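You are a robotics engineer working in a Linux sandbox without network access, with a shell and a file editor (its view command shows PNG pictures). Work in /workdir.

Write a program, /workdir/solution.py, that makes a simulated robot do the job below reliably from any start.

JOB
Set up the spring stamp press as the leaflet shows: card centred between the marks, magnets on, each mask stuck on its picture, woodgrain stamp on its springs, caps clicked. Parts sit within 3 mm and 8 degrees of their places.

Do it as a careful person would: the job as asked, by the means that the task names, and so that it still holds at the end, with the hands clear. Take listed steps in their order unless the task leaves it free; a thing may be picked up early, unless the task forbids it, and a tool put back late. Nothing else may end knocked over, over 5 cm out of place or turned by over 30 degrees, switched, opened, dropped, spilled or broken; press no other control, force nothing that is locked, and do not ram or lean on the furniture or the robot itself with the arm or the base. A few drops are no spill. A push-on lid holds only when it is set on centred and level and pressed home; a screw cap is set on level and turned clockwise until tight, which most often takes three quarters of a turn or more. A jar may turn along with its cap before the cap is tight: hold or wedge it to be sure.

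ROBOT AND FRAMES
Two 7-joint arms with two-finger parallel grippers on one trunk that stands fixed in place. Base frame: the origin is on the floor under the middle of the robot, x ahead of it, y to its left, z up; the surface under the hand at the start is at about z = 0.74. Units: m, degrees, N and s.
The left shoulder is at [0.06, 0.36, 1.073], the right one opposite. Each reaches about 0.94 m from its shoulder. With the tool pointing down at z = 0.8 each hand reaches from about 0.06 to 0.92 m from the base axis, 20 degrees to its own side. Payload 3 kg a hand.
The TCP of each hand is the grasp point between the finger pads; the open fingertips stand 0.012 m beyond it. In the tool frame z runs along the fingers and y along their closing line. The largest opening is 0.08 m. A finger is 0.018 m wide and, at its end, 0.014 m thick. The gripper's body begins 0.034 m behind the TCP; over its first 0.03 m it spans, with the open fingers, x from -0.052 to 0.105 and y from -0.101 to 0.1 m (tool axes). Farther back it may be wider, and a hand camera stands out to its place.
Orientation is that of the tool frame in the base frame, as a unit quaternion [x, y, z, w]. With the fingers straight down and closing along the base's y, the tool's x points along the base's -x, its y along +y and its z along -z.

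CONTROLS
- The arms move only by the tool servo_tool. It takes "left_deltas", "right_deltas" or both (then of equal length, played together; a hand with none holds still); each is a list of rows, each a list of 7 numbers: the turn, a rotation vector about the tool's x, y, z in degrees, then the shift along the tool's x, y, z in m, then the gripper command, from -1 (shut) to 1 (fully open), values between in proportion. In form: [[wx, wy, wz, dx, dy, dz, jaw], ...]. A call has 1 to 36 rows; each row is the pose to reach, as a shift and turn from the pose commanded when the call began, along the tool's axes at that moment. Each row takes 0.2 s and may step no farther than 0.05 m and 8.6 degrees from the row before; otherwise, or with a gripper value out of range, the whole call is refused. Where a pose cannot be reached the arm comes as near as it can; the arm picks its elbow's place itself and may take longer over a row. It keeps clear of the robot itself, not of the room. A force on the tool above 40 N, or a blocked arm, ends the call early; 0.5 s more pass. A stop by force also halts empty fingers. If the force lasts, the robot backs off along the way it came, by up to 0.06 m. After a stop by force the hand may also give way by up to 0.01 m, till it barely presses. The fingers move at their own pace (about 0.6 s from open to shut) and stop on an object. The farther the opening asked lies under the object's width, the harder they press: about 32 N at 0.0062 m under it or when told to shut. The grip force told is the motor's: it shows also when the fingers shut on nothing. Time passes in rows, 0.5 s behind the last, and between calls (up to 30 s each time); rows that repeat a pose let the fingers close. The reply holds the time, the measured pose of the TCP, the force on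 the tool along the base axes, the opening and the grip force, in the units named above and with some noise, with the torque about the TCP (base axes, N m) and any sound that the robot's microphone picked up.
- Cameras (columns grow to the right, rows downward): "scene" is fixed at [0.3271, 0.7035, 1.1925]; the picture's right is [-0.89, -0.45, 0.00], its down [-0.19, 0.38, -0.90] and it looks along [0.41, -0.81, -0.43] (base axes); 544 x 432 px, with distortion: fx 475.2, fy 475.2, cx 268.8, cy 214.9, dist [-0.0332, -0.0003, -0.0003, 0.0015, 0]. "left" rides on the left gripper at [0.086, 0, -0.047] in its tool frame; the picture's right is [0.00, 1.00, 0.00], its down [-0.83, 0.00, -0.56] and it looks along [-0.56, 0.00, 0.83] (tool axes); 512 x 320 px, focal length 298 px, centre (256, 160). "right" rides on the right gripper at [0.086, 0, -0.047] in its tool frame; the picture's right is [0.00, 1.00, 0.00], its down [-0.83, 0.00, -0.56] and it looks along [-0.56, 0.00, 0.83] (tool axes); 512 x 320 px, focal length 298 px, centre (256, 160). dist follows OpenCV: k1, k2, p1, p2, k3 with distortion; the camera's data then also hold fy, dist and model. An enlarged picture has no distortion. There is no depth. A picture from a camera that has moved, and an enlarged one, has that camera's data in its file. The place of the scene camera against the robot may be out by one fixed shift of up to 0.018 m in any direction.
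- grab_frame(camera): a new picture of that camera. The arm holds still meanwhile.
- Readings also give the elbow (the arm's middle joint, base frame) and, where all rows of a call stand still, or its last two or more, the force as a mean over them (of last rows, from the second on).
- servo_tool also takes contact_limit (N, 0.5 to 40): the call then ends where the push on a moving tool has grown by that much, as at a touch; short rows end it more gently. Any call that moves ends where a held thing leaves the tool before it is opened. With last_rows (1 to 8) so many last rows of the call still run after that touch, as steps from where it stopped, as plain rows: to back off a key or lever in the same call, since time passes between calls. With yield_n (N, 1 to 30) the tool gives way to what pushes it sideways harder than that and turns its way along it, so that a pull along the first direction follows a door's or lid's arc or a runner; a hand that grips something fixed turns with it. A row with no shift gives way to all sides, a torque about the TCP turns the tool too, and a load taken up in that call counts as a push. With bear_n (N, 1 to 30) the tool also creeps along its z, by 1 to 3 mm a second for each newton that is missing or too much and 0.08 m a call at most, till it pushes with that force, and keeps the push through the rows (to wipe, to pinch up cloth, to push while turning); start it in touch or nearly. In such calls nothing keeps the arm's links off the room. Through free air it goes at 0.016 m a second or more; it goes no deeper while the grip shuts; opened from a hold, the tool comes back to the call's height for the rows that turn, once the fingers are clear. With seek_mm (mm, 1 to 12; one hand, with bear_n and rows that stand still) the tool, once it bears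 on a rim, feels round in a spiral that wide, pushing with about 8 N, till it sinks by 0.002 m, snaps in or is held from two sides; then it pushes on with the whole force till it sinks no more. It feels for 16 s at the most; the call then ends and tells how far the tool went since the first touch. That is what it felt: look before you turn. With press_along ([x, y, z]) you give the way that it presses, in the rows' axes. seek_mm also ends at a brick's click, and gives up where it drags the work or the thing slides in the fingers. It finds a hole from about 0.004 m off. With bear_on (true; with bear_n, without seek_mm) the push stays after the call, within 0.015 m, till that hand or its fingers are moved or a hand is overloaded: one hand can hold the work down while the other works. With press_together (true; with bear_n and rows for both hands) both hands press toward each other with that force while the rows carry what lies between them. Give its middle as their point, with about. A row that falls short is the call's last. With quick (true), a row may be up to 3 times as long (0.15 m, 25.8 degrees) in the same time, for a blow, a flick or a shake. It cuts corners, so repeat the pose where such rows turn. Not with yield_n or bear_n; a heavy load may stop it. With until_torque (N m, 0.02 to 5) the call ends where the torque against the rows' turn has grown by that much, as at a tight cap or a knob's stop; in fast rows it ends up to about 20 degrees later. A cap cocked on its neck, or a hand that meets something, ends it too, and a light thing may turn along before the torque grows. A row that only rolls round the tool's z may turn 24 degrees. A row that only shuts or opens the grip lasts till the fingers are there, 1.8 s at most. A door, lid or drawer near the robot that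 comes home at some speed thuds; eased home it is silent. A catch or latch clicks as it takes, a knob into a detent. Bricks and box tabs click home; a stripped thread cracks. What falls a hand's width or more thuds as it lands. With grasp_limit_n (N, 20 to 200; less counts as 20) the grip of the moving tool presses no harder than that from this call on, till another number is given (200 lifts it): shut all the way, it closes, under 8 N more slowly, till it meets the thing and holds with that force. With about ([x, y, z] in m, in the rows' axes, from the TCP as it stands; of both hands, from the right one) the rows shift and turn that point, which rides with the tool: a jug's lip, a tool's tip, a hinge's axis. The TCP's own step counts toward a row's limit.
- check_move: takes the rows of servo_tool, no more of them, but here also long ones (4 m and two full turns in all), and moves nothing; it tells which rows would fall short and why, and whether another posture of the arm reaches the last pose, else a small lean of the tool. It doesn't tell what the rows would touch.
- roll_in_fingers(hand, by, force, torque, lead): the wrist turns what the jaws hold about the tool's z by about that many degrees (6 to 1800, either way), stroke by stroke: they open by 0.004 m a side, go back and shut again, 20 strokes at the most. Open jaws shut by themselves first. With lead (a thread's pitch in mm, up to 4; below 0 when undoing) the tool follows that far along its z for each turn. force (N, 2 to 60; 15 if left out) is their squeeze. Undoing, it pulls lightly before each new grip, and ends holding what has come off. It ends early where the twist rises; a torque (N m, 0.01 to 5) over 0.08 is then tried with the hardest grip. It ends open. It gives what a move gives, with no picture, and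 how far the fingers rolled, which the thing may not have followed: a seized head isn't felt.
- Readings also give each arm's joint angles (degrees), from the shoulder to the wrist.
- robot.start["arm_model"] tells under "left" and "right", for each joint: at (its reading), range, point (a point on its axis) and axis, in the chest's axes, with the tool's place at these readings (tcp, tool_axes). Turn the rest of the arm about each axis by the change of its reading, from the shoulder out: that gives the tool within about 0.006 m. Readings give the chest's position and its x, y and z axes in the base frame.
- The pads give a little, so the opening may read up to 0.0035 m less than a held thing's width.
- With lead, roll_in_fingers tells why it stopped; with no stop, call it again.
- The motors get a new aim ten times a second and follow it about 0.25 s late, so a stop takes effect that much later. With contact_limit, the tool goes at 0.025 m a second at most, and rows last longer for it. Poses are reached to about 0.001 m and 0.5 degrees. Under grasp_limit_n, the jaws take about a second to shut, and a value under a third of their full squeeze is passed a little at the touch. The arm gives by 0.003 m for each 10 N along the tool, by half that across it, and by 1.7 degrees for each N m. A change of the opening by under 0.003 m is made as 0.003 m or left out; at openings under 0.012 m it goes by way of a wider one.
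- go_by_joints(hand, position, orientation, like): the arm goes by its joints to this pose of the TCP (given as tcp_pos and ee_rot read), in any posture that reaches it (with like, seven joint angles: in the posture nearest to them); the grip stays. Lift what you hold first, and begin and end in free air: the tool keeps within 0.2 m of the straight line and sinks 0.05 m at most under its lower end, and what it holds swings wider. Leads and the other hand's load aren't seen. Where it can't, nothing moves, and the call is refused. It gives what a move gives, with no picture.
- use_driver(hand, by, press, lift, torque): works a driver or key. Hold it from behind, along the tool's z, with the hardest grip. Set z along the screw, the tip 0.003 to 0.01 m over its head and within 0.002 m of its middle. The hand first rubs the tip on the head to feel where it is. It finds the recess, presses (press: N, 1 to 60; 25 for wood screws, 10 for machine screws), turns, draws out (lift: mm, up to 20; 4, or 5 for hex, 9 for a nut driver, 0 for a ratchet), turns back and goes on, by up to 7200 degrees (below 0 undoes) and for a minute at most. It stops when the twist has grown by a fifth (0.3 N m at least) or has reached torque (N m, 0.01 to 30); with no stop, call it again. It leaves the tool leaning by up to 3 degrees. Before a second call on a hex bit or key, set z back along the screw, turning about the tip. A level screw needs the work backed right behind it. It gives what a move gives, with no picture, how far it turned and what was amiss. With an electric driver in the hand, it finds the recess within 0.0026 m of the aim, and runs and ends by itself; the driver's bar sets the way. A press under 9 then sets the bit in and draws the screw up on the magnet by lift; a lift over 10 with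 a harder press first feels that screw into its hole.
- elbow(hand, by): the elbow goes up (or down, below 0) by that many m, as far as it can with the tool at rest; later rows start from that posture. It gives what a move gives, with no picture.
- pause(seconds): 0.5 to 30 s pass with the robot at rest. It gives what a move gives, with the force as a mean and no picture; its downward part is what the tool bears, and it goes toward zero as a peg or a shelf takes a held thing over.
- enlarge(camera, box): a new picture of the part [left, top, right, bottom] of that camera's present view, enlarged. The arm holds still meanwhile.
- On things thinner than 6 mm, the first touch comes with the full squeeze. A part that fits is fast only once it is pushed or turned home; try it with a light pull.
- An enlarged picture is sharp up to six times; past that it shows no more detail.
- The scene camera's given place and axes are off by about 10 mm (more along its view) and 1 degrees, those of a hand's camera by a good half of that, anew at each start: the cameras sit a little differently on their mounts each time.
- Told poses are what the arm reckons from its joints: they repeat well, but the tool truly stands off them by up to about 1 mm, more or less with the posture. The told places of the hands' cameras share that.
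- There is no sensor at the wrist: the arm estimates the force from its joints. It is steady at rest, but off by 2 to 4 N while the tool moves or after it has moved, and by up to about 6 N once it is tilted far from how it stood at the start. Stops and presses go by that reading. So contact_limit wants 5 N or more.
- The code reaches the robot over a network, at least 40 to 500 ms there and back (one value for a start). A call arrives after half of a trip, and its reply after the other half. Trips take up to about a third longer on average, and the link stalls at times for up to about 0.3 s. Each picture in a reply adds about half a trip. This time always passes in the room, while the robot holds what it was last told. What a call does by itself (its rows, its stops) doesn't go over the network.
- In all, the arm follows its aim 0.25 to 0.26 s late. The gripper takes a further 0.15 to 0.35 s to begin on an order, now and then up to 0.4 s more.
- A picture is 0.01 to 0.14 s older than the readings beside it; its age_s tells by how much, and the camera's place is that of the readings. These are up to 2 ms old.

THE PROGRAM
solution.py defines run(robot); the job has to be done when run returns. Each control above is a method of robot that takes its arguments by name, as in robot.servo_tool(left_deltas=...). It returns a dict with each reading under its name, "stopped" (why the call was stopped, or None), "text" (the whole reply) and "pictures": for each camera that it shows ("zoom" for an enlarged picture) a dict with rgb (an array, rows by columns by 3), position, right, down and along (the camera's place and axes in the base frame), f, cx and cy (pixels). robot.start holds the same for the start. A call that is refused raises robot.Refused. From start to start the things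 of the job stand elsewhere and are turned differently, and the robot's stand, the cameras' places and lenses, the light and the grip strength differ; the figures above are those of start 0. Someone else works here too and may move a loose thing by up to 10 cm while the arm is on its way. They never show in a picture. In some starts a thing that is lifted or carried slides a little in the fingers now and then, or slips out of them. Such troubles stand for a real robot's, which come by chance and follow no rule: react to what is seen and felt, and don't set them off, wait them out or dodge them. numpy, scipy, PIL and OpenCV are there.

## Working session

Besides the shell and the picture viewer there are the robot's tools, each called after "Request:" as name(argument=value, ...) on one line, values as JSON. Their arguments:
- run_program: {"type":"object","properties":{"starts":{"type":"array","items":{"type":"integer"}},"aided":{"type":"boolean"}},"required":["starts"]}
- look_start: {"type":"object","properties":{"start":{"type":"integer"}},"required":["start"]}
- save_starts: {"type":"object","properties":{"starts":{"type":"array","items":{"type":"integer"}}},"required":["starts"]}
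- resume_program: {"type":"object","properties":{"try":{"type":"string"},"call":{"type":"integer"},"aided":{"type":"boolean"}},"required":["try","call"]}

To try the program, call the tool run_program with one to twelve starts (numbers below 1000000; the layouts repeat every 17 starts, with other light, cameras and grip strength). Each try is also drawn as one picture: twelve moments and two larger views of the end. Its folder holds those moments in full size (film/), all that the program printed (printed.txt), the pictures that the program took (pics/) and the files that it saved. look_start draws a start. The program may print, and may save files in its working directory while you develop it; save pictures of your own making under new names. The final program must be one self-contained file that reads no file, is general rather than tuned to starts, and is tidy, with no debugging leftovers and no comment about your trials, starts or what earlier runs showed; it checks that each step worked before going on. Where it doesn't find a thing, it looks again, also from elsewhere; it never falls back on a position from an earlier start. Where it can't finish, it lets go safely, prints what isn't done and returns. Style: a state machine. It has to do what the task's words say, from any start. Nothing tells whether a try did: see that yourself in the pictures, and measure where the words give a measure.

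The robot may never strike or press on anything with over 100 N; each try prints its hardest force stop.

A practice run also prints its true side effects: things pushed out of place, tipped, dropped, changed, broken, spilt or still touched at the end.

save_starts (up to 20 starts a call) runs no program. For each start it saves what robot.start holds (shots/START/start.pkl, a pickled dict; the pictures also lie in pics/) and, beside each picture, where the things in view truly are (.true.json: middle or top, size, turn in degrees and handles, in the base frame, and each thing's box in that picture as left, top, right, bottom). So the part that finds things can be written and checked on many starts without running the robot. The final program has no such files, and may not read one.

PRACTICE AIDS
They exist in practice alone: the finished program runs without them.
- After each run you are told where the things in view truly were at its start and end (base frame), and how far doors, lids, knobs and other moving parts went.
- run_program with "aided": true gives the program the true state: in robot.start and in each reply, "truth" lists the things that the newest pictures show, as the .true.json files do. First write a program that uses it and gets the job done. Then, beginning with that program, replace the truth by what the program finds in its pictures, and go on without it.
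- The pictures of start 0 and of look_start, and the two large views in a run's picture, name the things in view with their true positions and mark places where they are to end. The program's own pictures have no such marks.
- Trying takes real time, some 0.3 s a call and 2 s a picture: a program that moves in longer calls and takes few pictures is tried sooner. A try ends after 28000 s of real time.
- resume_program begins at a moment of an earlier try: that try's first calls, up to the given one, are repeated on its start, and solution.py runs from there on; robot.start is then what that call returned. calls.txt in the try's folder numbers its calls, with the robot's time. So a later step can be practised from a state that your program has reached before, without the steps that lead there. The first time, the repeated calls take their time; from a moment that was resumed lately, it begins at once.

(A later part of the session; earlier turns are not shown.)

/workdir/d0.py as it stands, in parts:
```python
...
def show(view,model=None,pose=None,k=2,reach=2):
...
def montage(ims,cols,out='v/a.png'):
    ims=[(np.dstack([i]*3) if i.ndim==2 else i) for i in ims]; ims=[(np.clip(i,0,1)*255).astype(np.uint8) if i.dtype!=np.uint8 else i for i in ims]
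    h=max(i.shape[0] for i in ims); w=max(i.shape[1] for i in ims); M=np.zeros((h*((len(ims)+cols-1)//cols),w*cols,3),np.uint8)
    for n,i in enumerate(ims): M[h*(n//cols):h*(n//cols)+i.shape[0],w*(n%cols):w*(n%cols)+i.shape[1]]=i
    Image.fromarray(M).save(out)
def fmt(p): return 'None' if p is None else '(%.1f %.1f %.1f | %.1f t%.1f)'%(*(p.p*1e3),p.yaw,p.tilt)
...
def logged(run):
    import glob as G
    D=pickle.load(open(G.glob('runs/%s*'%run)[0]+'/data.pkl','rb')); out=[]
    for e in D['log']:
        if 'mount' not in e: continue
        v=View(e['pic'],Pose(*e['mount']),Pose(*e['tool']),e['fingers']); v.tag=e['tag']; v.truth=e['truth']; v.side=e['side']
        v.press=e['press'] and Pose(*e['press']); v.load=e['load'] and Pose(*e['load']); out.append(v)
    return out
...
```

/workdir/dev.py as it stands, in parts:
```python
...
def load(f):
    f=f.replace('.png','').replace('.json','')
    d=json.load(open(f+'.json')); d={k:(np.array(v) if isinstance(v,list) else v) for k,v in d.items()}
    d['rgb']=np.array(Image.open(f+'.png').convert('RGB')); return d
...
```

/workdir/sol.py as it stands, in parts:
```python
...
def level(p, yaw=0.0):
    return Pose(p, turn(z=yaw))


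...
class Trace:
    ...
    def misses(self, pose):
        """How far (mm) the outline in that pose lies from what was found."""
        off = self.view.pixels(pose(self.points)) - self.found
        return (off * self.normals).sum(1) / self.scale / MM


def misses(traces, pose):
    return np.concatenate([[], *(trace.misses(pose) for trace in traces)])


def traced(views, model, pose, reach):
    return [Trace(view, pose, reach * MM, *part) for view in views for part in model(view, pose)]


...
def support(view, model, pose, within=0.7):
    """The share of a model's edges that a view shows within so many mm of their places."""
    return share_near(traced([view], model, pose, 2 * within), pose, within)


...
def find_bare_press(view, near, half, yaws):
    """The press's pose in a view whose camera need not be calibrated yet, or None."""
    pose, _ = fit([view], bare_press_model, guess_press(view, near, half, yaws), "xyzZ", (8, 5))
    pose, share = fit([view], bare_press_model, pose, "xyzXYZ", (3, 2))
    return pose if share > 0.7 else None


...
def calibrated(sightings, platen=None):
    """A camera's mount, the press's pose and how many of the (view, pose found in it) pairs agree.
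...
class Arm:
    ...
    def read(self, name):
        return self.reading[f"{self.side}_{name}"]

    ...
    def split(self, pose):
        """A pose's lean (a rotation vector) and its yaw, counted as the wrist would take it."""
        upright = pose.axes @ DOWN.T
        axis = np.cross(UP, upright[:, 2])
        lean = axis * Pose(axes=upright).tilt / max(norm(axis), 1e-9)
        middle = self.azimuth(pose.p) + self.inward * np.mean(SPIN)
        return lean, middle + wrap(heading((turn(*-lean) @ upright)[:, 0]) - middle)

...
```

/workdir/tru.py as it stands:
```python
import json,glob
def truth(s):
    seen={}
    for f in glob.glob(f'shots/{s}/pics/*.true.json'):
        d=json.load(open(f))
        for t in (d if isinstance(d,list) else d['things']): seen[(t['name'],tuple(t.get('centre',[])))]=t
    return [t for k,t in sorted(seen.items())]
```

Request:
run_program(starts=[4,6,7,10,11,12,13,14], aided=true)

```text
start 4: the program ran to its end; ended at 508 s after 305 calls; force stops 0; side effects: none; picture: runs/042_start4/film.png
truly, at the start (base frame, m): spring stamp press middle [0.611, -0.074, 0.773], turned -86.0 degrees; stamped card panel middle [0.442, 0.114, 0.764], turned -97.0 degrees; blue maple mask middle [0.722, 0.108, 0.756], turned -116.0 degrees; blue birch mask middle [0.736, 0.203, 0.756], turned -71.0 degrees; blue beech mask middle [0.725, 0.156, 0.756], turned -86.0 degrees; blue large acorn mask middle [0.667, 0.196, 0.755], turned 80.0 degrees; blue small acorn mask middle [0.671, 0.111, 0.755], turned 97.0 degrees; woodgrain stamp bar middle [0.548, -0.239, 0.776], turned -89.0 degrees; coil spring middle [0.738, -0.338, 0.764], turned -67.0 degrees; red knob magnet middle [0.636, -0.38, 0.758], turned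 -67.0 degrees; coil spring middle [0.759, -0.388, 0.764], turned -67.0 degrees; red knob magnet middle [0.657, -0.43, 0.758], turned -67.0 degrees; yellow post cap middle [0.687, -0.359, 0.757], turned -67.0 degrees; yellow post cap middle [0.708, -0.409, 0.757], turned -67.0 degrees; green beech leaf cut-out middle [0.675, 0.292, 0.787], turned -90.0 degrees; black mask tile middle [0.705, 0.154, 0.743], turned -96.0 degrees
truly, at the end (base frame, m): spring stamp press middle [0.611, -0.074, 0.773], turned -86.0 degrees; stamped card panel middle [0.612, -0.075, 0.756], turned -86.0 degrees; blue maple mask middle [0.654, -0.089, 0.765], turned -86.0 degrees; blue birch mask middle [0.614, -0.046, 0.765], turned -85.0 degrees; blue beech mask middle [0.6, -0.105, 0.765], turned -90.0 degrees; blue small acorn mask middle [0.557, -0.04, 0.765], turned -86.0 degrees; woodgrain stamp bar middle [0.548, -0.239, 0.776], turned -89.0 degrees; coil spring middle [0.738, -0.338, 0.764], turned -67.0 degrees; coil spring middle [0.759, -0.388, 0.764], turned -67.0 degrees; red knob magnet middle [0.56, -0.122, 0.767], turned -77.0 degrees; yellow post cap middle [0.687, -0.359, 0.757], turned -67.0 degrees; yellow post cap middle [0.708, -0.409, 0.757], turned -67.0 degrees; card rest middle [0.45, 0.113, 0.752], turned -97.0 degrees; stamp rest middle [0.548, -0.239, 0.75], turned -89.0 degrees; black mask tile middle [0.705, 0.153, 0.743], turned -96.0 degrees; leaflet middle [0.884, 0.0, 0.873], turned -90.0 degrees
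beech mask: the press is no longer where it was
birch mask: the press is no longer where it was

start 6: the program ran to its end; ended at 400 s after 219 calls; force stops 0; side effects: none; picture: runs/042_start6/film.png
truly, at the start (base frame, m): spring stamp press middle [0.566, -0.064, 0.773], turned -84.0 degrees; stamped card panel middle [0.522, 0.169, 0.764], turned -94.0 degrees; blue maple mask middle [0.706, 0.092, 0.756], turned -117.0 degrees; blue birch mask middle [0.722, 0.187, 0.756], turned -72.0 degrees; blue beech mask middle [0.71, 0.14, 0.756], turned -87.0 degrees; blue large acorn mask middle [0.661, 0.174, 0.756], turned -112.0 degrees; blue small acorn mask middle [0.657, 0.1, 0.755], turned 130.0 degrees; woodgrain stamp bar middle [0.448, -0.3, 0.762], turned 7.0 degrees; coil spring middle [0.629, -0.338, 0.764], turned 71.0 degrees; red knob magnet middle [0.506, -0.327, 0.758], turned -89.0 degrees; coil spring middle [0.617, -0.378, 0.764], turned -89.0 degrees; red knob magnet middle [0.507, -0.381, 0.758], turned -89.0 degrees; yellow post cap middle [0.561, -0.325, 0.757], turned -89.0 degrees; yellow post cap middle [0.578, -0.38, 0.757], turned 168.0 degrees; stamp rest middle [0.574, -0.227, 0.75], turned -89.0 degrees; green beech leaf cut-out middle [0.675, 0.292, 0.787], turned -90.0 degrees
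truly, at the end (base frame, m): spring stamp press middle [0.566, -0.064, 0.773], turned -84.0 degrees; stamped card panel middle [0.566, -0.066, 0.756], turned -84.0 degrees; blue maple mask middle [0.608, -0.079, 0.765], turned -84.0 degrees; blue birch mask middle [0.567, -0.033, 0.765], turned -84.0 degrees; blue beech mask middle [0.556, -0.096, 0.765], turned -84.0 degrees; blue large acorn mask middle [0.661, 0.179, 0.756], turned -115.0 degrees; blue small acorn mask middle [0.508, -0.033, 0.765], turned -86.0 degrees; woodgrain stamp bar middle [0.448, -0.3, 0.762], turned 7.0 degrees; coil spring middle [0.629, -0.338, 0.764], turned 71.0 degrees; red knob magnet middle [0.516, -0.113, 0.767], turned -82.0 degrees; coil spring middle [0.617, -0.378, 0.764], turned -89.0 degrees; red knob magnet middle [0.616, -0.017, 0.767], turned 8.0 degrees; yellow post cap middle [0.561, -0.325, 0.757], turned -89.0 degrees; yellow post cap middle [0.578, -0.38, 0.757], turned 168.0 degrees; card rest middle [0.53, 0.168, 0.752], turned -95.0 degrees; stamp rest middle [0.574, -0.227, 0.75], turned -89.0 degrees

start 7: the program ran to its end; ended at 472 s after 245 calls; force stops 0; side effects: sp mask nut is still touched; picture: runs/042_start7/film.png
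truly, at the start (base frame, m): spring stamp press middle [0.662, 0.02, 0.773], turned -93.0 degrees; stamped card panel middle [0.535, 0.229, 0.764], turned -69.0 degrees; blue maple mask middle [0.776, 0.177, 0.756], turned -128.0 degrees; blue birch mask middle [0.809, 0.268, 0.756], turned -83.0 degrees; blue beech mask middle [0.789, 0.224, 0.756], turned -98.0 degrees; blue large acorn mask middle [0.748, 0.266, 0.756], turned -123.0 degrees; blue small acorn mask middle [0.728, 0.21, 0.756], turned -98.0 degrees; woodgrain stamp bar middle [0.688, -0.141, 0.776], turned -93.0 degrees; coil spring middle [0.681, -0.237, 0.764], turned -78.0 degrees; red knob magnet middle [0.573, -0.26, 0.758], turned -78.0 degrees; coil spring middle [0.692, -0.29, 0.764], turned -78.0 degrees; red knob magnet middle [0.585, -0.313, 0.758], turned -78.0 degrees; yellow post cap middle [0.627, -0.248, 0.757], turned -78.0 degrees; yellow post cap middle [0.628, -0.32, 0.757], turned 13.0 degrees; green beech leaf cut-out middle [0.725, 0.392, 0.787], turned -90.0 degrees; acorn cut-out middle [0.655, 0.392, 0.769], turned -90.0 degrees
truly, at the end (base frame, m): spring stamp press middle [0.662, 0.02, 0.773], turned -93.0 degrees; stamped card panel middle [0.662, 0.021, 0.756], turned -93.0 degrees; blue maple mask middle [0.701, 0.002, 0.765], turned -94.0 degrees; blue birch mask middle [0.667, 0.049, 0.765], turned -93.0 degrees; blue beech mask middle [0.646, -0.007, 0.765], turned -93.0 degrees; blue large acorn mask middle [0.748, 0.267, 0.756], turned -123.0 degrees; blue small acorn mask middle [0.728, 0.209, 0.786], turned -98.0 degrees; woodgrain stamp bar middle [0.688, -0.141, 0.776], turned -93.0 degrees; coil spring middle [0.681, -0.237, 0.764], turned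 -78.0 degrees; red knob magnet middle [0.604, -0.018, 0.767], turned -96.0 degrees; coil spring middle [0.692, -0.29, 0.764], turned -78.0 degrees; red knob magnet middle [0.718, 0.062, 0.767], turned -6.0 degrees; yellow post cap middle [0.627, -0.248, 0.757], turned -78.0 degrees; yellow post cap middle [0.628, -0.32, 0.757], turned 13.0 degrees; black mask tile middle [0.769, 0.226, 0.743], turned -108.0 degrees; green beech leaf cut-out middle [0.725, 0.392, 0.787], turned -90.0 degrees

start 10: the program ran to its end; ended at 384 s after 231 calls; force stops 0; side effects: none; picture: runs/042_start10/film.png
truly, at the start (base frame, m): spring stamp press middle [0.665, 0.039, 0.773], turned -89.0 degrees; stamped card panel middle [0.656, 0.213, 0.764], turned -105.0 degrees; blue maple mask middle [0.825, 0.207, 0.756], turned -109.0 degrees; blue birch mask middle [0.846, 0.318, 0.755], turned -145.0 degrees; blue beech mask middle [0.822, 0.255, 0.756], turned -79.0 degrees; blue large acorn mask middle [0.77, 0.282, 0.756], turned -104.0 degrees; blue small acorn mask middle [0.769, 0.222, 0.756], turned -79.0 degrees; woodgrain stamp bar middle [0.718, -0.165, 0.766], turned 88.0 degrees; coil spring middle [0.803, -0.24, 0.764], turned -58.0 degrees; red knob magnet middle [0.71, -0.297, 0.758], turned -58.0 degrees; coil spring middle [0.832, -0.285, 0.764], turned -58.0 degrees; red knob magnet middle [0.738, -0.343, 0.758], turned -58.0 degrees; yellow post cap middle [0.756, -0.269, 0.757], turned -58.0 degrees; yellow post cap middle [0.785, -0.314, 0.757], turned -58.0 degrees; stamp rest middle [0.659, -0.116, 0.75], turned -91.0 degrees; peg board middle [0.771, -0.291, 0.75], turned -58.0 degrees
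truly, at the end (base frame, m): spring stamp press middle [0.665, 0.039, 0.773], turned -89.0 degrees; stamped card panel middle [0.666, 0.04, 0.756], turned -90.0 degrees; blue maple mask middle [0.825, 0.208, 0.755], turned -109.0 degrees; blue birch mask middle [0.671, 0.07, 0.765], turned -89.0 degrees; blue beech mask middle [0.651, 0.01, 0.765], turned -91.0 degrees; blue large acorn mask middle [0.77, 0.282, 0.756], turned -104.0 degrees; blue small acorn mask middle [0.769, 0.222, 0.756], turned -79.0 degrees; woodgrain stamp bar middle [0.718, -0.165, 0.766], turned 88.0 degrees; coil spring middle [0.803, -0.24, 0.764], turned -58.0 degrees; red knob magnet middle [0.61, -0.002, 0.767], turned -58.0 degrees; coil spring middle [0.832, -0.285, 0.764], turned -58.0 degrees; red knob magnet middle [0.72, 0.082, 0.767], turned -43.0 degrees; yellow post cap middle [0.756, -0.269, 0.757], turned -58.0 degrees; yellow post cap middle [0.785, -0.314, 0.757], turned -58.0 degrees; black mask tile middle [0.802, 0.251, 0.743], turned -89.0 degrees; card rest middle [0.662, 0.212, 0.752], turned -106.0 degrees
maple mask: the press is no longer where it was

start 11: the program ran to its end; ended at 423 s after 256 calls; force stops 0; side effects: none; picture: runs/042_start11/film.png
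truly, at the start (base frame, m): spring stamp press middle [0.685, -0.055, 0.773], turned -89.0 degrees; stamped card panel middle [0.562, 0.102, 0.764], turned -90.0 degrees; blue maple mask middle [0.824, 0.091, 0.756], turned -107.0 degrees; blue birch mask middle [0.823, 0.187, 0.756], turned -62.0 degrees; blue beech mask middle [0.819, 0.139, 0.756], turned -77.0 degrees; blue large acorn mask middle [0.766, 0.164, 0.756], turned -102.0 degrees; blue small acorn mask middle [0.767, 0.104, 0.756], turned -77.0 degrees; woodgrain stamp bar middle [0.707, -0.207, 0.776], turned -94.0 degrees; coil spring middle [0.804, -0.338, 0.764], turned -102.0 degrees; red knob magnet middle [0.697, -0.315, 0.758], turned -102.0 degrees; coil spring middle [0.814, -0.377, 0.764], turned -58.0 degrees; red knob magnet middle [0.67, -0.36, 0.758], turned 105.0 degrees; yellow post cap middle [0.759, -0.312, 0.757], turned -5.0 degrees; yellow post cap middle [0.765, -0.377, 0.757], turned 138.0 degrees; acorn cut-out middle [0.705, 0.292, 0.769], turned -90.0 degrees; acorn cut-out middle [0.635, 0.368, 0.769], turned -90.0 degrees
truly, at the end (base frame, m): spring stamp press middle [0.685, -0.055, 0.773], turned -89.0 degrees; stamped card panel middle [0.685, -0.054, 0.756], turned -89.0 degrees; blue maple mask middle [0.725, -0.071, 0.765], turned -89.0 degrees; blue birch mask middle [0.69, -0.024, 0.765], turned -89.0 degrees; blue beech mask middle [0.672, -0.083, 0.765], turned -88.0 degrees; blue large acorn mask middle [0.766, 0.164, 0.756], turned -102.0 degrees; blue small acorn mask middle [0.768, 0.104, 0.756], turned -77.0 degrees; woodgrain stamp bar middle [0.707, -0.207, 0.776], turned -94.0 degrees; coil spring middle [0.804, -0.338, 0.764], turned -102.0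 degrees; red knob magnet middle [0.631, -0.096, 0.767], turned -56.0 degrees; coil spring middle [0.814, -0.377, 0.764], turned -58.0 degrees; red knob magnet middle [0.739, -0.011, 0.767], turned -179.0 degrees; yellow post cap middle [0.759, -0.312, 0.757], turned -5.0 degrees; yellow post cap middle [0.765, -0.377, 0.757], turned 138.0 degrees; green beech leaf cut-out middle [0.775, 0.292, 0.787], turned -90.0 degrees; black mask tile middle [0.8, 0.133, 0.743], turned -87.0 degrees
beech mask: the press is no longer where it was
small acorn mask: no grip on it is within reach and clear of its surroundings

start 12: the program ran to its end; ended at 107 s after 56 calls; force stops 0; side effects: none; picture: runs/042_start12/film.png
truly, at the start (base frame, m): spring stamp press middle [0.661, 0.013, 0.773], turned -90.0 degrees; stamped card panel middle [0.54, 0.236, 0.764], turned -104.0 degrees; blue maple mask middle [0.768, 0.208, 0.756], turned -114.0 degrees; blue birch mask middle [0.779, 0.303, 0.756], turned -69.0 degrees; blue beech mask middle [0.769, 0.256, 0.756], turned -84.0 degrees; blue large acorn mask middle [0.719, 0.287, 0.756], turned -109.0 degrees; blue small acorn mask middle [0.713, 0.227, 0.756], turned -84.0 degrees; woodgrain stamp bar middle [0.555, -0.136, 0.776], turned -86.0 degrees; coil spring middle [0.588, -0.231, 0.764], turned -75.0 degrees; red knob magnet middle [0.481, -0.259, 0.758], turned -75.0 degrees; coil spring middle [0.602, -0.283, 0.764], turned -75.0 degrees; red knob magnet middle [0.495, -0.311, 0.758], turned -75.0 degrees; yellow post cap middle [0.546, -0.227, 0.757], turned 58.0 degrees; yellow post cap middle [0.549, -0.297, 0.757], turned -75.0 degrees; acorn cut-out middle [0.655, 0.392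, 0.769], turned -90.0 degrees; stamp rest middle [0.555, -0.136, 0.75], turned -86.0 degrees
truly, at the end (base frame, m): spring stamp press middle [0.661, 0.013, 0.773], turned -90.0 degrees; stamped card panel middle [0.54, 0.236, 0.764], turned -104.0 degrees; blue maple mask middle [0.768, 0.208, 0.756], turned -114.0 degrees; blue birch mask middle [0.779, 0.303, 0.756], turned -69.0 degrees; blue beech mask middle [0.769, 0.256, 0.756], turned -84.0 degrees; blue large acorn mask middle [0.719, 0.287, 0.756], turned -109.0 degrees; blue small acorn mask middle [0.713, 0.227, 0.756], turned -84.0 degrees; woodgrain stamp bar middle [0.555, -0.136, 0.776], turned -86.0 degrees; coil spring middle [0.588, -0.231, 0.764], turned -75.0 degrees; red knob magnet middle [0.481, -0.259, 0.758], turned -75.0 degrees; coil spring middle [0.602, -0.283, 0.764], turned -75.0 degrees; red knob magnet middle [0.495, -0.311, 0.758], turned -75.0 degrees; yellow post cap middle [0.546, -0.227, 0.757], turned 58.0 degrees; yellow post cap middle [0.549, -0.297, 0.757], turned -75.0 degrees; peg board middle [0.542, -0.271, 0.75], turned -75.0 degrees; stamp rest middle [0.555, -0.136, 0.75], turned -86.0 degrees
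card: the pictures of the press do not agree
card: the pictures of the press do not agree
card: the pictures of the press do not agree
card: the right arm was stopped: stopped in row 10 (right hand): the arm was blocked; the commanded pose is now the measured one
card: the right arm was stopped: stopped in row 2 (right hand): the arm was blocked (forearm on something outside); the commanded pose is now the measured one
card: the right arm was stopped: stopped in row 2 (right hand): the arm was blocked (forearm on something outside); the commanded pose is now the measured one
Not done: card, far magnet, near magnet, beech mask, birch mask, maple mask, small acorn mask, large acorn mask, far spring, near spring, stamp bar, far cap, near cap

start 13: the program ran to its end; ended at 556 s after 274 calls; force stops 0; side effects: sp mask maple is still touched; picture: runs/042_start13/film.png
truly, at the start (base frame, m): spring stamp press middle [0.757, 0.022, 0.773], turned -83.0 degrees; stamped card panel middle [0.609, 0.216, 0.764], turned -100.0 degrees; blue maple mask middle [0.858, 0.189, 0.756], turned -101.0 degrees; blue birch mask middle [0.847, 0.285, 0.756], turned -56.0 degrees; blue beech mask middle [0.848, 0.236, 0.756], turned -71.0 degrees; blue large acorn mask middle [0.792, 0.256, 0.756], turned -96.0 degrees; blue small acorn mask middle [0.804, 0.206, 0.755], turned -154.0 degrees; woodgrain stamp bar middle [0.742, -0.147, 0.776], turned -91.0 degrees; coil spring middle [0.765, -0.25, 0.764], turned -100.0 degrees; red knob magnet middle [0.657, -0.231, 0.758], turned -100.0 degrees; coil spring middle [0.774, -0.292, 0.764], turned -160.0 degrees; red knob magnet middle [0.641, -0.269, 0.758], turned -76.0 degrees; yellow post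 cap middle [0.704, -0.228, 0.757], turned -2.0 degrees; yellow post cap middle [0.702, -0.294, 0.757], turned -100.0 degrees; peg board middle [0.707, -0.267, 0.75], turned -100.0 degrees; stamp rest middle [0.742, -0.147, 0.75], turned -91.0 degrees
truly, at the end (base frame, m): spring stamp press middle [0.718, 0.017, 0.773], turned -83.0 degrees; stamped card panel middle [0.719, 0.018, 0.756], turned -83.0 degrees; blue maple mask middle [0.859, 0.191, 0.785], turned -101.0 degrees; blue birch mask middle [0.72, 0.049, 0.765], turned -83.0 degrees; blue beech mask middle [0.709, -0.012, 0.765], turned -83.0 degrees; blue large acorn mask middle [0.793, 0.258, 0.756], turned -96.0 degrees; blue small acorn mask middle [0.804, 0.208, 0.755], turned -154.0 degrees; woodgrain stamp bar middle [0.742, -0.147, 0.776], turned -91.0 degrees; coil spring middle [0.765, -0.25, 0.764], turned -100.0 degrees; red knob magnet middle [0.769, 0.066, 0.767], turned -78.0 degrees; coil spring middle [0.774, -0.292, 0.764], turned -160.0 degrees; red knob magnet middle [0.668, -0.03, 0.767], turned -90.0 degrees; yellow post cap middle [0.704, -0.228, 0.757], turned -2.0 degrees; yellow post cap middle [0.702, -0.294, 0.757], turned -100.0 degrees; black mask tile middle [0.83, 0.231, 0.743], turned -81.0 degrees; leaflet middle [1.009, 0.03, 0.873], turned -90.0 degrees

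start 14: the program ran to its end; ended at 351 s after 209 calls; force stops 0; side effects: none; picture: runs/042_start14/film.png
truly, at the start (base frame, m): spring stamp press middle [0.636, -0.022, 0.773], turned -88.0 degrees; stamped card panel middle [0.507, 0.164, 0.764], turned -75.0 degrees; blue maple mask middle [0.795, 0.139, 0.756], turned -118.0 degrees; blue birch mask middle [0.808, 0.253, 0.755], turned -47.0 degrees; blue beech mask middle [0.8, 0.187, 0.756], turned -88.0 degrees; blue large acorn mask middle [0.753, 0.222, 0.756], turned -113.0 degrees; blue small acorn mask middle [0.742, 0.163, 0.756], turned -88.0 degrees; woodgrain stamp bar middle [0.737, -0.351, 0.76], turned -1.0 degrees; coil spring middle [0.671, -0.312, 0.764], turned -81.0 degrees; red knob magnet middle [0.563, -0.329, 0.758], turned -81.0 degrees; coil spring middle [0.68, -0.365, 0.764], turned -81.0 degrees; red knob magnet middle [0.571, -0.382, 0.758], turned -81.0 degrees; yellow post cap middle [0.617, -0.32, 0.757], turned -81.0 degrees; yellow post cap middle [0.625, -0.374, 0.757], turned -81.0 degrees; stamp rest middle [0.617, -0.221, 0.75], turned -81.0 degrees; peg board middle [0.621, -0.347, 0.75], turned -81.0 degrees
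truly, at the end (base frame, m): spring stamp press middle [0.636, -0.022, 0.773], turned -88.0 degrees; stamped card panel middle [0.637, -0.023, 0.756], turned -88.0 degrees; blue maple mask middle [0.679, -0.039, 0.765], turned -87.0 degrees; blue birch mask middle [0.641, 0.006, 0.765], turned -88.0 degrees; blue beech mask middle [0.624, -0.054, 0.765], turned -88.0 degrees; blue large acorn mask middle [0.75, 0.227, 0.756], turned -118.0 degrees; blue small acorn mask middle [0.736, 0.168, 0.756], turned -93.0 degrees; woodgrain stamp bar middle [0.737, -0.351, 0.76], turned -1.0 degrees; coil spring middle [0.671, -0.312, 0.764], turned -81.0 degrees; red knob magnet middle [0.583, -0.066, 0.767], turned -79.0 degrees; coil spring middle [0.68, -0.365, 0.764], turned -81.0 degrees; red knob magnet middle [0.689, 0.022, 0.767], turned 11.0 degrees; yellow post cap middle [0.617, -0.32, 0.757], turned -81.0 degrees; yellow post cap middle [0.625, -0.374, 0.757], turned -81.0 degrees; black mask tile middle [0.775, 0.188, 0.743], turned -103.0 degrees; green beech leaf cut-out middle [0.725, 0.342, 0.787], turned -90.0 degrees
```

```bash
cd /workdir; ./S 042; for s in 4 6 7 10 11 13 14; do echo "== $s"; python3 - <<E
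import itertools
L=[l.rsplit(None,5) for l in open('runs/042_start$s/times.txt')]
R=[(l[0].split(None,1)[1],float(l[3]),float(l[5]),l[1]) for l in L if l[1]=='servo_tool']
o=''
for k,g in itertools.groupby(R,lambda r:r[0]):
    g=list(g); a=sum(x[1] for x in g); b=sum(x[2] for x in g)
    if k.startswith(('check_card','carry','pick')) and ('mask' in k or 'near mag' in k): o+=' %s x%.1f'%(k[:3]+':'+k.split(':')[1][:5],b/max(a,.1))
print(o)
E
done
```

```text
== runs/042_start10
 361 #217   check (0.1 -2.2 0.0 | -0.7) err(-0.5 2.3 0.7 y-0.2) -> pick
 371 #225 !! carry:maple mask ('the press is no longer where it was')
 384 #231 GUARD
 384 #231 END real 2402 ['maple mask', 'small acorn mask', 'large acorn mask', 'far spring', 'near spring', 'stamp bar', 'far cap', 'near cap'] card 1
== runs/042_start11
 264 #150 !! carry:beech mask ('the press is no longer where it was')
 401 #240 !! pick:small acorn mask ('no grip on it is within reach and clear of its surroundings')
 423 #256 GUARD
 423 #256 END real 2443 ['small acorn mask', 'large acorn mask', 'far spring', 'near spring', 'stamp bar', 'far cap', 'near cap'] card 1.0/-0 0.5/1 1.
== runs/042_start12
  30 #16 !! calibrate:card ('the pictures of the press do not agree')
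  60 #32 !! calibrate:card ('the pictures of the press do not agree')
  92 #48 !! calibrate:card ('the pictures of the press do not agree')
  97 #50     STOP row 10 (right hand): the arm was blocked
 101 #52     STOP row 2 (right hand): the arm was blocked (forearm on something outside)
 103 #54     STOP row 2 (right hand): the arm was blocked (forearm on something outside)
 107 #56     STOP row 3 (right hand): the arm was blocked (forearm on something outside)
 107 #56 END real 107 ['card', 'far magnet', 'near magnet', 'beech mask', 'birch mask', 'maple mask', 'small acorn mask', 'large acorn mask', 'far spr
== runs/042_start13
 555 #274 GUARD
 555 #274 END real 2422 ['maple mask', 'small acorn mask', 'large acorn mask', 'far spring', 'near spring', 'stamp bar', 'far cap', 'near cap'] card 1
== runs/042_start14
 351 #209 GUARD
 351 #209 END real 2407 ['small acorn mask', 'large acorn mask', 'far spring', 'near spring', 'stamp bar', 'far cap', 'near cap'] card 1.4/0 1.5/0 1.0
== runs/042_start4
 279 #161 !! carry:beech mask ('the press is no longer where it was')
 367 #216 !! carry:birch mask ('the press is no longer where it was')
 508 #305 GUARD
 508 #305 END real 2454 ['small acorn mask', 'large acorn mask', 'far spring', 'near spring', 'stamp bar', 'far cap', 'near cap'] card 1.4/-0 0.1/-4 0
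== runs/042_start6
 400 #219 GUARD
 400 #219 END real 2415 ['small acorn mask', 'large acorn mask', 'far spring', 'near spring', 'stamp bar', 'far cap', 'near cap'] card 2.0/-0 0.9/-0 3
== runs/042_start7
 472 #245 GUARD
 472 #245 END real 2451 ['small acorn mask', 'large acorn mask', 'far spring', 'near spring', 'stamp bar', 'far cap', 'near cap'] card 1.0/-0 0.6/-0 0
== 4
 pic:near  x1.0 car:near  x1.8 che:near  x0.8 pic:beech x0.8 car:beech x1.2 che:beech x1.2 car:beech x1.3 che:beech x0.8 pic:beech x0.9 car:beech x1.6 che:beech x1.0 pic:birch x0.7 car:birch x1.1 che:birch x1.7 car:birch x1.4 che:birch x0.8 pic:birch x0.9 car:birch x1.1 che:birch x19.7 pic:maple x18.7 car:maple x22.1 che:maple x21.8 pic:small x25.3 car:small x24.4
== 6
 pic:near  x0.9 car:near  x1.5 che:near  x0.8 pic:beech x0.8 car:beech x1.2 che:beech x11.8 pic:birch x11.5 car:birch x13.8 che:birch x12.1 pic:maple x16.9 car:maple x18.1 che:maple x18.7 pic:small x20.6 car:small x18.5
== 7
 pic:near  x0.7 car:near  x1.1 che:near  x0.6 pic:beech x0.7 car:beech x1.3 che:beech x0.6 pic:birch x0.6 car:birch x1.3 che:birch x16.9 pic:maple x15.3 car:maple x17.6 che:maple x39.5 pic:small x35.4
== 10
 pic:near  x1.0 car:near  x1.6 che:near  x0.8 pic:beech x0.8 car:beech x1.5 che:beech x13.4 pic:birch x12.1 car:birch x14.2 che:birch x13.1 pic:maple x16.8 car:maple x18.1 che:maple x36.2 pic:maple x32.2 car:maple x22.6
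== 11
 pic:near  x0.8 car:near  x1.3 che:near  x0.9 pic:beech x0.7 car:beech x0.9 che:beech x1.1 car:beech x1.0 che:beech x0.9 pic:beech x0.7 car:beech x1.1 che:beech x13.4 pic:birch x13.9 car:birch x13.7 che:birch x17.3 pic:maple x18.2 car:maple x17.1 che:maple x25.0 che:small x18.4
== 13
 pic:near  x0.6 car:near  x1.9 che:near  x0.7 pic:beech x0.7 car:beech x1.2 che:beech x0.9 pic:beech x0.7 car:beech x1.2 che:beech x22.3 pic:birch x18.6 car:birch x24.5 che:birch x25.2 pic:maple x24.1
== 14
 pic:near  x0.9 car:near  x1.5 che:near  x0.9 pic:beech x0.9 car:beech x1.6 che:beech x12.1 pic:birch x12.2 car:birch x10.2 che:birch x22.4 pic:maple x30.1 car:maple x27.4 che:maple x31.9 pic:small x28.8
```

```bash
cd /workdir; cat x/e7.py; cat runs/038*/log.txt | cut -c1-150 | head -40; for s in 4 6 7 10 11 13 14; do python3 - <<E
import itertools
L=[l.rsplit(None,5) for l in open('runs/042_start$s/times.txt')]
R=[(l[0].split(None,1)[1],float(l[3]),float(l[5]),l[1]) for l in L if l[1]=='servo_tool']
for k,g in itertools.groupby(R,lambda r:r[0]):
    g=list(g)
    if k.startswith('seat') and 'mask' in k: print($s,k[5:10],' '.join('%.1fs:%.0f'%(x[1],x[2]/x[1]) for x in g))
E
done
```

```text
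RESUME=('026',162); GUARD=500
def experiment(J,robot,say):
    arm=J.arm; tool=J.seating; b=J.bench; M=tool*arm.load[1]
    def st(): return 'x%.1f F%.1f'%(robot.real/max(robot.took,.1),arm.read('ft_force')[2])
    arm.go(tool.shifted(UP*.5*MM)); arm.set_jaw(.022); say(st())
    top=Pose(M.p+UP*(16.4*MM+FINGERTIP),tool.axes)
    arm.play([arm.pose.shifted(UP*.01),top.shifted(UP*4*MM),top.shifted(UP*4*MM)],[.022,.022,0]); arm.set_jaw(0); say(st())
    for depth,lift in [(3,(2,1,0,-1,-2)),(3,(-4,)),(3,(2.5,2,1.5,1,.5,0,-.5,-1,-2)),(5,(3,1,-1,-3)),(3,(2,1,0,-1,-2)),(3,(-4,)),(5,(3,1,-1,-3)),(3,(2,1,0,-1,-2))]:
        arm.play([top.shifted(UP*z*MM) for z in (1,-1,-depth,-depth)]); arm.reading=robot.pause(seconds=.5); a=st()+' dz %.1f'%((arm.pose.p[2]-top.p[2])*1e3)
        arm.reading=robot.servo_tool(left_deltas=[[0,0,0,0,0,(z-depth)*MM,-1.] for z in lift]); arm.aim=arm.pose; c=st()
        arm.reading=robot.pause(seconds=.5); say(depth,len(lift),a,'|',c,'|',st())
    robot.grab_frame(camera='left'); say(robot.now('beech'))
 271 #164 x8.3 F1.3
 274 #166 x15.4 F-0.1
 279 #170 3 5 x1.6 F6.6 dz -0.5 | x1.5 F0.8 | x0.9 F0.9
 283 #174 3 1 x2.1 F6.2 dz -0.8 | x1.6 F0.3 | x1.1 F0.4
 289 #178 3 9 x1.7 F5.9 dz -0.5 | x1.3 F1.0 | x1.0 F1.0
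 294 #182 5 4 x1.9 F9.5 dz -0.6 | x7.1 F0.1 | x16.6 F0.1
 299 #186 3 5 x1.9 F5.3 dz -0.6 | x1.6 F-0.5 | x1.5 F-0.3
 303 #190 3 1 x1.7 F4.0 dz -0.7 | x1.8 F-1.3 | x0.9 F-1.0
 308 #194 5 4 x1.9 F7.5 dz -0.9 | x8.1 F-2.2 | x22.4 F-2.4
 313 #198 3 5 x1.6 F3.7 dz -0.6 | x1.5 F-1.1 | x0.8 F-1.1
 313 #199 (594.0 -38.0 765.0 y-90.0 t0)
4 beech 1.2s:1 4.0s:1 1.0s:1 1.0s:1
4 beech 1.3s:1 4.3s:1 2.1s:2 1.5s:9 1.0s:17 1.4s:17 2.6s:5
4 birch 1.2s:1 0.8s:1 4.2s:1 1.3s:1 0.9s:1
4 birch 1.2s:1 0.8s:1 4.2s:1 2.2s:1 1.5s:12 1.0s:19 1.2s:20 2.6s:13
4 maple 1.3s:21 0.8s:24 4.2s:23 2.1s:26 1.7s:31 1.0s:42 1.2s:52 2.6s:30
4 small 1.2s:26 4.5s:24 2.2s:28 1.3s:42
6 beech 1.4s:1 0.9s:1 4.4s:1 2.3s:1 1.4s:6 1.1s:14 1.3s:11 2.7s:9
6 birch 1.5s:12 0.9s:15 4.4s:12 2.3s:16 1.4s:11 1.1s:12 1.5s:14 2.7s:12
6 maple 1.5s:19 4.1s:17 2.2s:23 1.8s:23 1.1s:20 1.3s:23 2.7s:18
6 small 1.6s:24 4.4s:22 2.3s:23 1.4s:34
7 beech 1.9s:1 4.3s:1 2.4s:2 1.6s:8 1.3s:16 1.4s:16 2.9s:6
7 birch 1.9s:1 4.7s:1 2.5s:1 1.4s:12 1.3s:15 1.7s:16 2.8s:9
7 maple 1.9s:17 5.0s:19 2.5s:23 1.6s:29 1.2s:39 1.7s:39 2.9s:40
10 beech 1.2s:1 0.8s:1 4.4s:1 2.1s:2 1.2s:9 0.9s:13 1.2s:14 2.6s:9
10 birch 1.2s:13 4.1s:12 2.2s:14 1.7s:20 0.9s:34 1.2s:25 2.6s:16
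10 maple 1.2s:18 4.6s:15 2.1s:20 1.3s:37 1.0s:32 1.1s:42 2.6s:28
11 beech 1.3s:1 0.8s:1 3.8s:1 1.0s:1 1.0s:1
11 beech 1.3s:1 4.6s:1 2.2s:2 1.3s:13 1.0s:13 1.5s:14 2.7s:9
11 birch 1.3s:14 4.2s:14 2.2s:13 1.4s:21 1.0s:34 1.4s:31 2.6s:20
11 maple 1.3s:20 4.2s:21 2.1s:20 1.8s:23 1.0s:39 1.4s:38 2.6s:22
13 beech 2.1s:1 1.1s:1 4.4s:1 2.5s:2 1.6s:1 1.3s:1 1.8s:1 3.0s:1
13 beech 2.1s:1 4.6s:1 2.5s:2 2.1s:8 1.3s:19 1.8s:19 2.9s:16
13 birch 2.3s:21 4.5s:21 2.6s:22 2.0s:39 1.3s:51 1.8s:50 2.9s:37
14 beech 1.3s:1 4.3s:1 2.2s:1 1.7s:3 1.0s:6 1.2s:13 2.6s:8
14 birch 1.2s:14 0.7s:14 4.6s:12 2.1s:15 1.3s:20 1.0s:23 1.4s:24 2.5s:22
14 maple 1.2s:36 4.5s:30 2.2s:34 1.3s:50 1.0s:46 1.1s:55 2.6s:41
```

```bash
cd /workdir && cat > t33.py <<'E'
from d0 import *
V=logged('042_start12')[:7]; ims=[]; S=[]
press=None
for v in V:
    v.pose=v.told
    if press is None: p=find_bare_press(v,level((.66,0,.756)),.3,range(0,360,4)); press=level(p.p,p.yaw)
    else: p=find_bare_press(v,press,.15,(-2,0,2))
    print(fmt(p),v.tool.p,p and '%.2f'%support(v,bare_press_model,p)); ims.append(show(v,bare_press_model,p,k=1))
    if p: S.append((v,p))
m,p,n=calibrated(S); print(fmt(m),fmt(p),n,len(S))
for v,q in S: print(np.median(abs(misses(traced([v],bare_press_model,p,2),p))).round(2),end=' ')
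montage(ims,3)
E
python3 t33.py; sed -n 45,56p runs/042_start12/calls.txt | cut -c1-200
```

```text
(656.2 9.4 755.7 | -90.7 t0.4) [ 0.5505 -0.0655  1.0082] 0.81
(656.5 16.1 755.9 | -90.6 t0.4) [0.6132 0.0431 0.9163] 1.00
(655.3 11.2 755.8 | -90.6 t0.5) [0.5744 0.0382 0.9011] 0.81
(656.2 10.7 757.2 | -90.6 t0.8) [0.6593 0.0118 0.9254] 0.83
(655.0 11.0 754.5 | -90.7 t0.3) [ 0.5764 -0.0404  0.8966] 0.81
(655.4 9.9 755.2 | -90.7 t0.6) [ 0.6455 -0.0771  0.9011] 0.81
(661.2 7.5 755.7 | -90.7 t0.3) [ 0.6767 -0.0411  0.9161] 0.81
(-3.3 3.1 4.5 | -0.7 t0.6) (660.0 12.5 753.8 | -89.7 t0.0) 5 7
0.12 0.1 0.25 0.18 0.37 0.46 0.13 45 87.4 s servo_tool
46 87.7 s grab_frame
47 92.1 s servo_tool
48 92.4 s grab_frame
49 93.9 s servo_tool
50 97.4 s servo_tool
51 98.7 s servo_tool
52 100.7 s servo_tool
53 101.9 s servo_tool
54 103.1 s servo_tool
55 104.7 s servo_tool
56 106.8 s servo_tool
```

View /workdir/v/a.png

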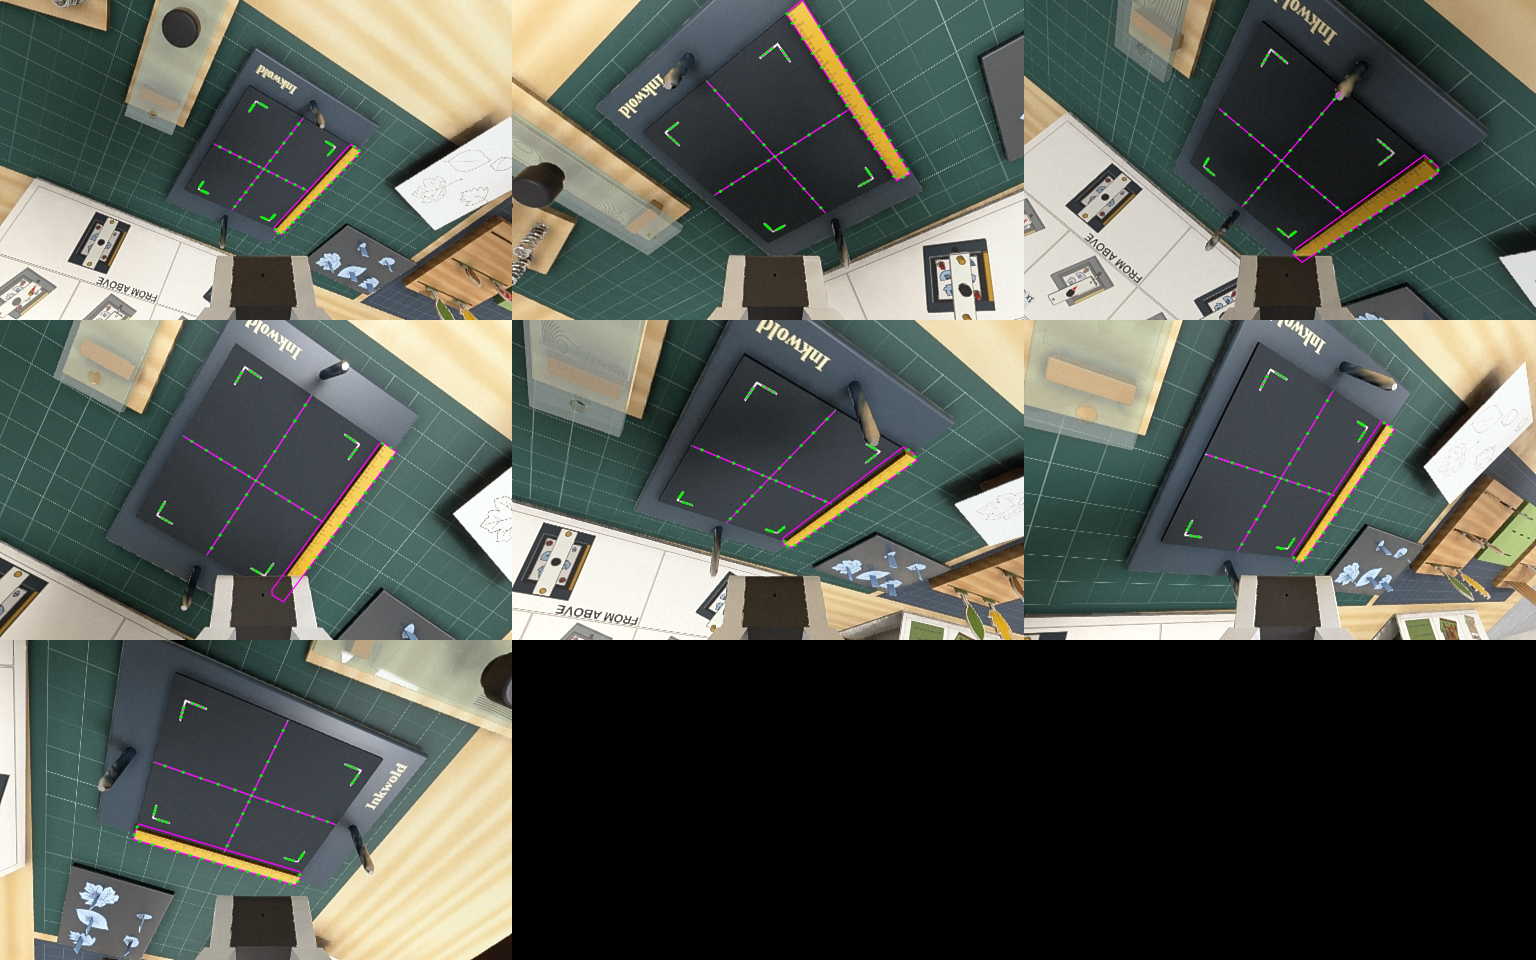

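```bash
cd /workdir && ls runs/042_start12 runs/042_start12/film; python3 - <<'E'
from d0 import *
import glob
class U(pickle.Unpickler):
    def persistent_load(s,i): return None if i[0]!='class' else getattr(sol,i[1])
F=sorted(glob.glob('runs/042_start12/film/*'))
montage([np.array(Image.open(f).convert('RGB')) for f in F[-4:]],2)
for r in ['042_start4','042_start13','041_start8','041_start2']:
  o=[]
  for f in sorted(glob.glob('runs/%s/st/*'%r),key=lambda f:int(f.split('/')[-1].split('_')[0]))[::7]:
    d=U(open(f,'rb')).load()[0]; a=d['arm']; o.append('%s%s'%(a.side[0],np.round(np.array(a.read('elbow'))*100).astype(int)))
  print(r,' '.join(o))
E
```

```text
runs/042_start12:
calls.txt
data.pkl
film
film.png
log.txt
pics
printed.txt
solution.py
st
times.txt

runs/042_start12/film:
00_0s.png
01_12s.png
02_19s.png
03_30s.png
04_43s.png
05_50s.png
06_62s.png
07_70s.png
08_82s.png
09_94s.png
10_101s.png
11_107s.png
042_start4 l[ 32  21 121] l[ 35  27 119] r[ 34 -31 123] r[ 25 -32 133] l[ 36  42 118] l[ 34  23 117] l[ 36  28 119] l[ 36  35 120] l[ 36  39 119]
042_start13 l[ 31  26 126] l[ 37  36 118] l[ 38  33 114] r[ 34 -23 119] l[ 36  35 120] l[ 37  28 111] l[ 38  40 112]
041_start8 l[ 34  24 120] l[ 37  29 115] r[ 33 -23 120] r[ 30 -35 129] r[ 37 -37 119] r[ 35 -25 117] r[ 27 -28 131] r[ 33 -21 117] r[ 35 -25 116] r[ 35 -30 122] r[ 30 -27 127] r[ 34 -33 123] r[ 35 -25 119] r[ 28 -35 131] r[ 23 -31 135] r[ 22 -31 135]
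041_start2 l[ 33  24 122] l[ 33  28 124] r[ 32 -40 127] r[ 31 -27 126] r[ 27 -30 132] r[ 22 -10 119] r[ 28 -15 118] r[ 28 -16 121]
```

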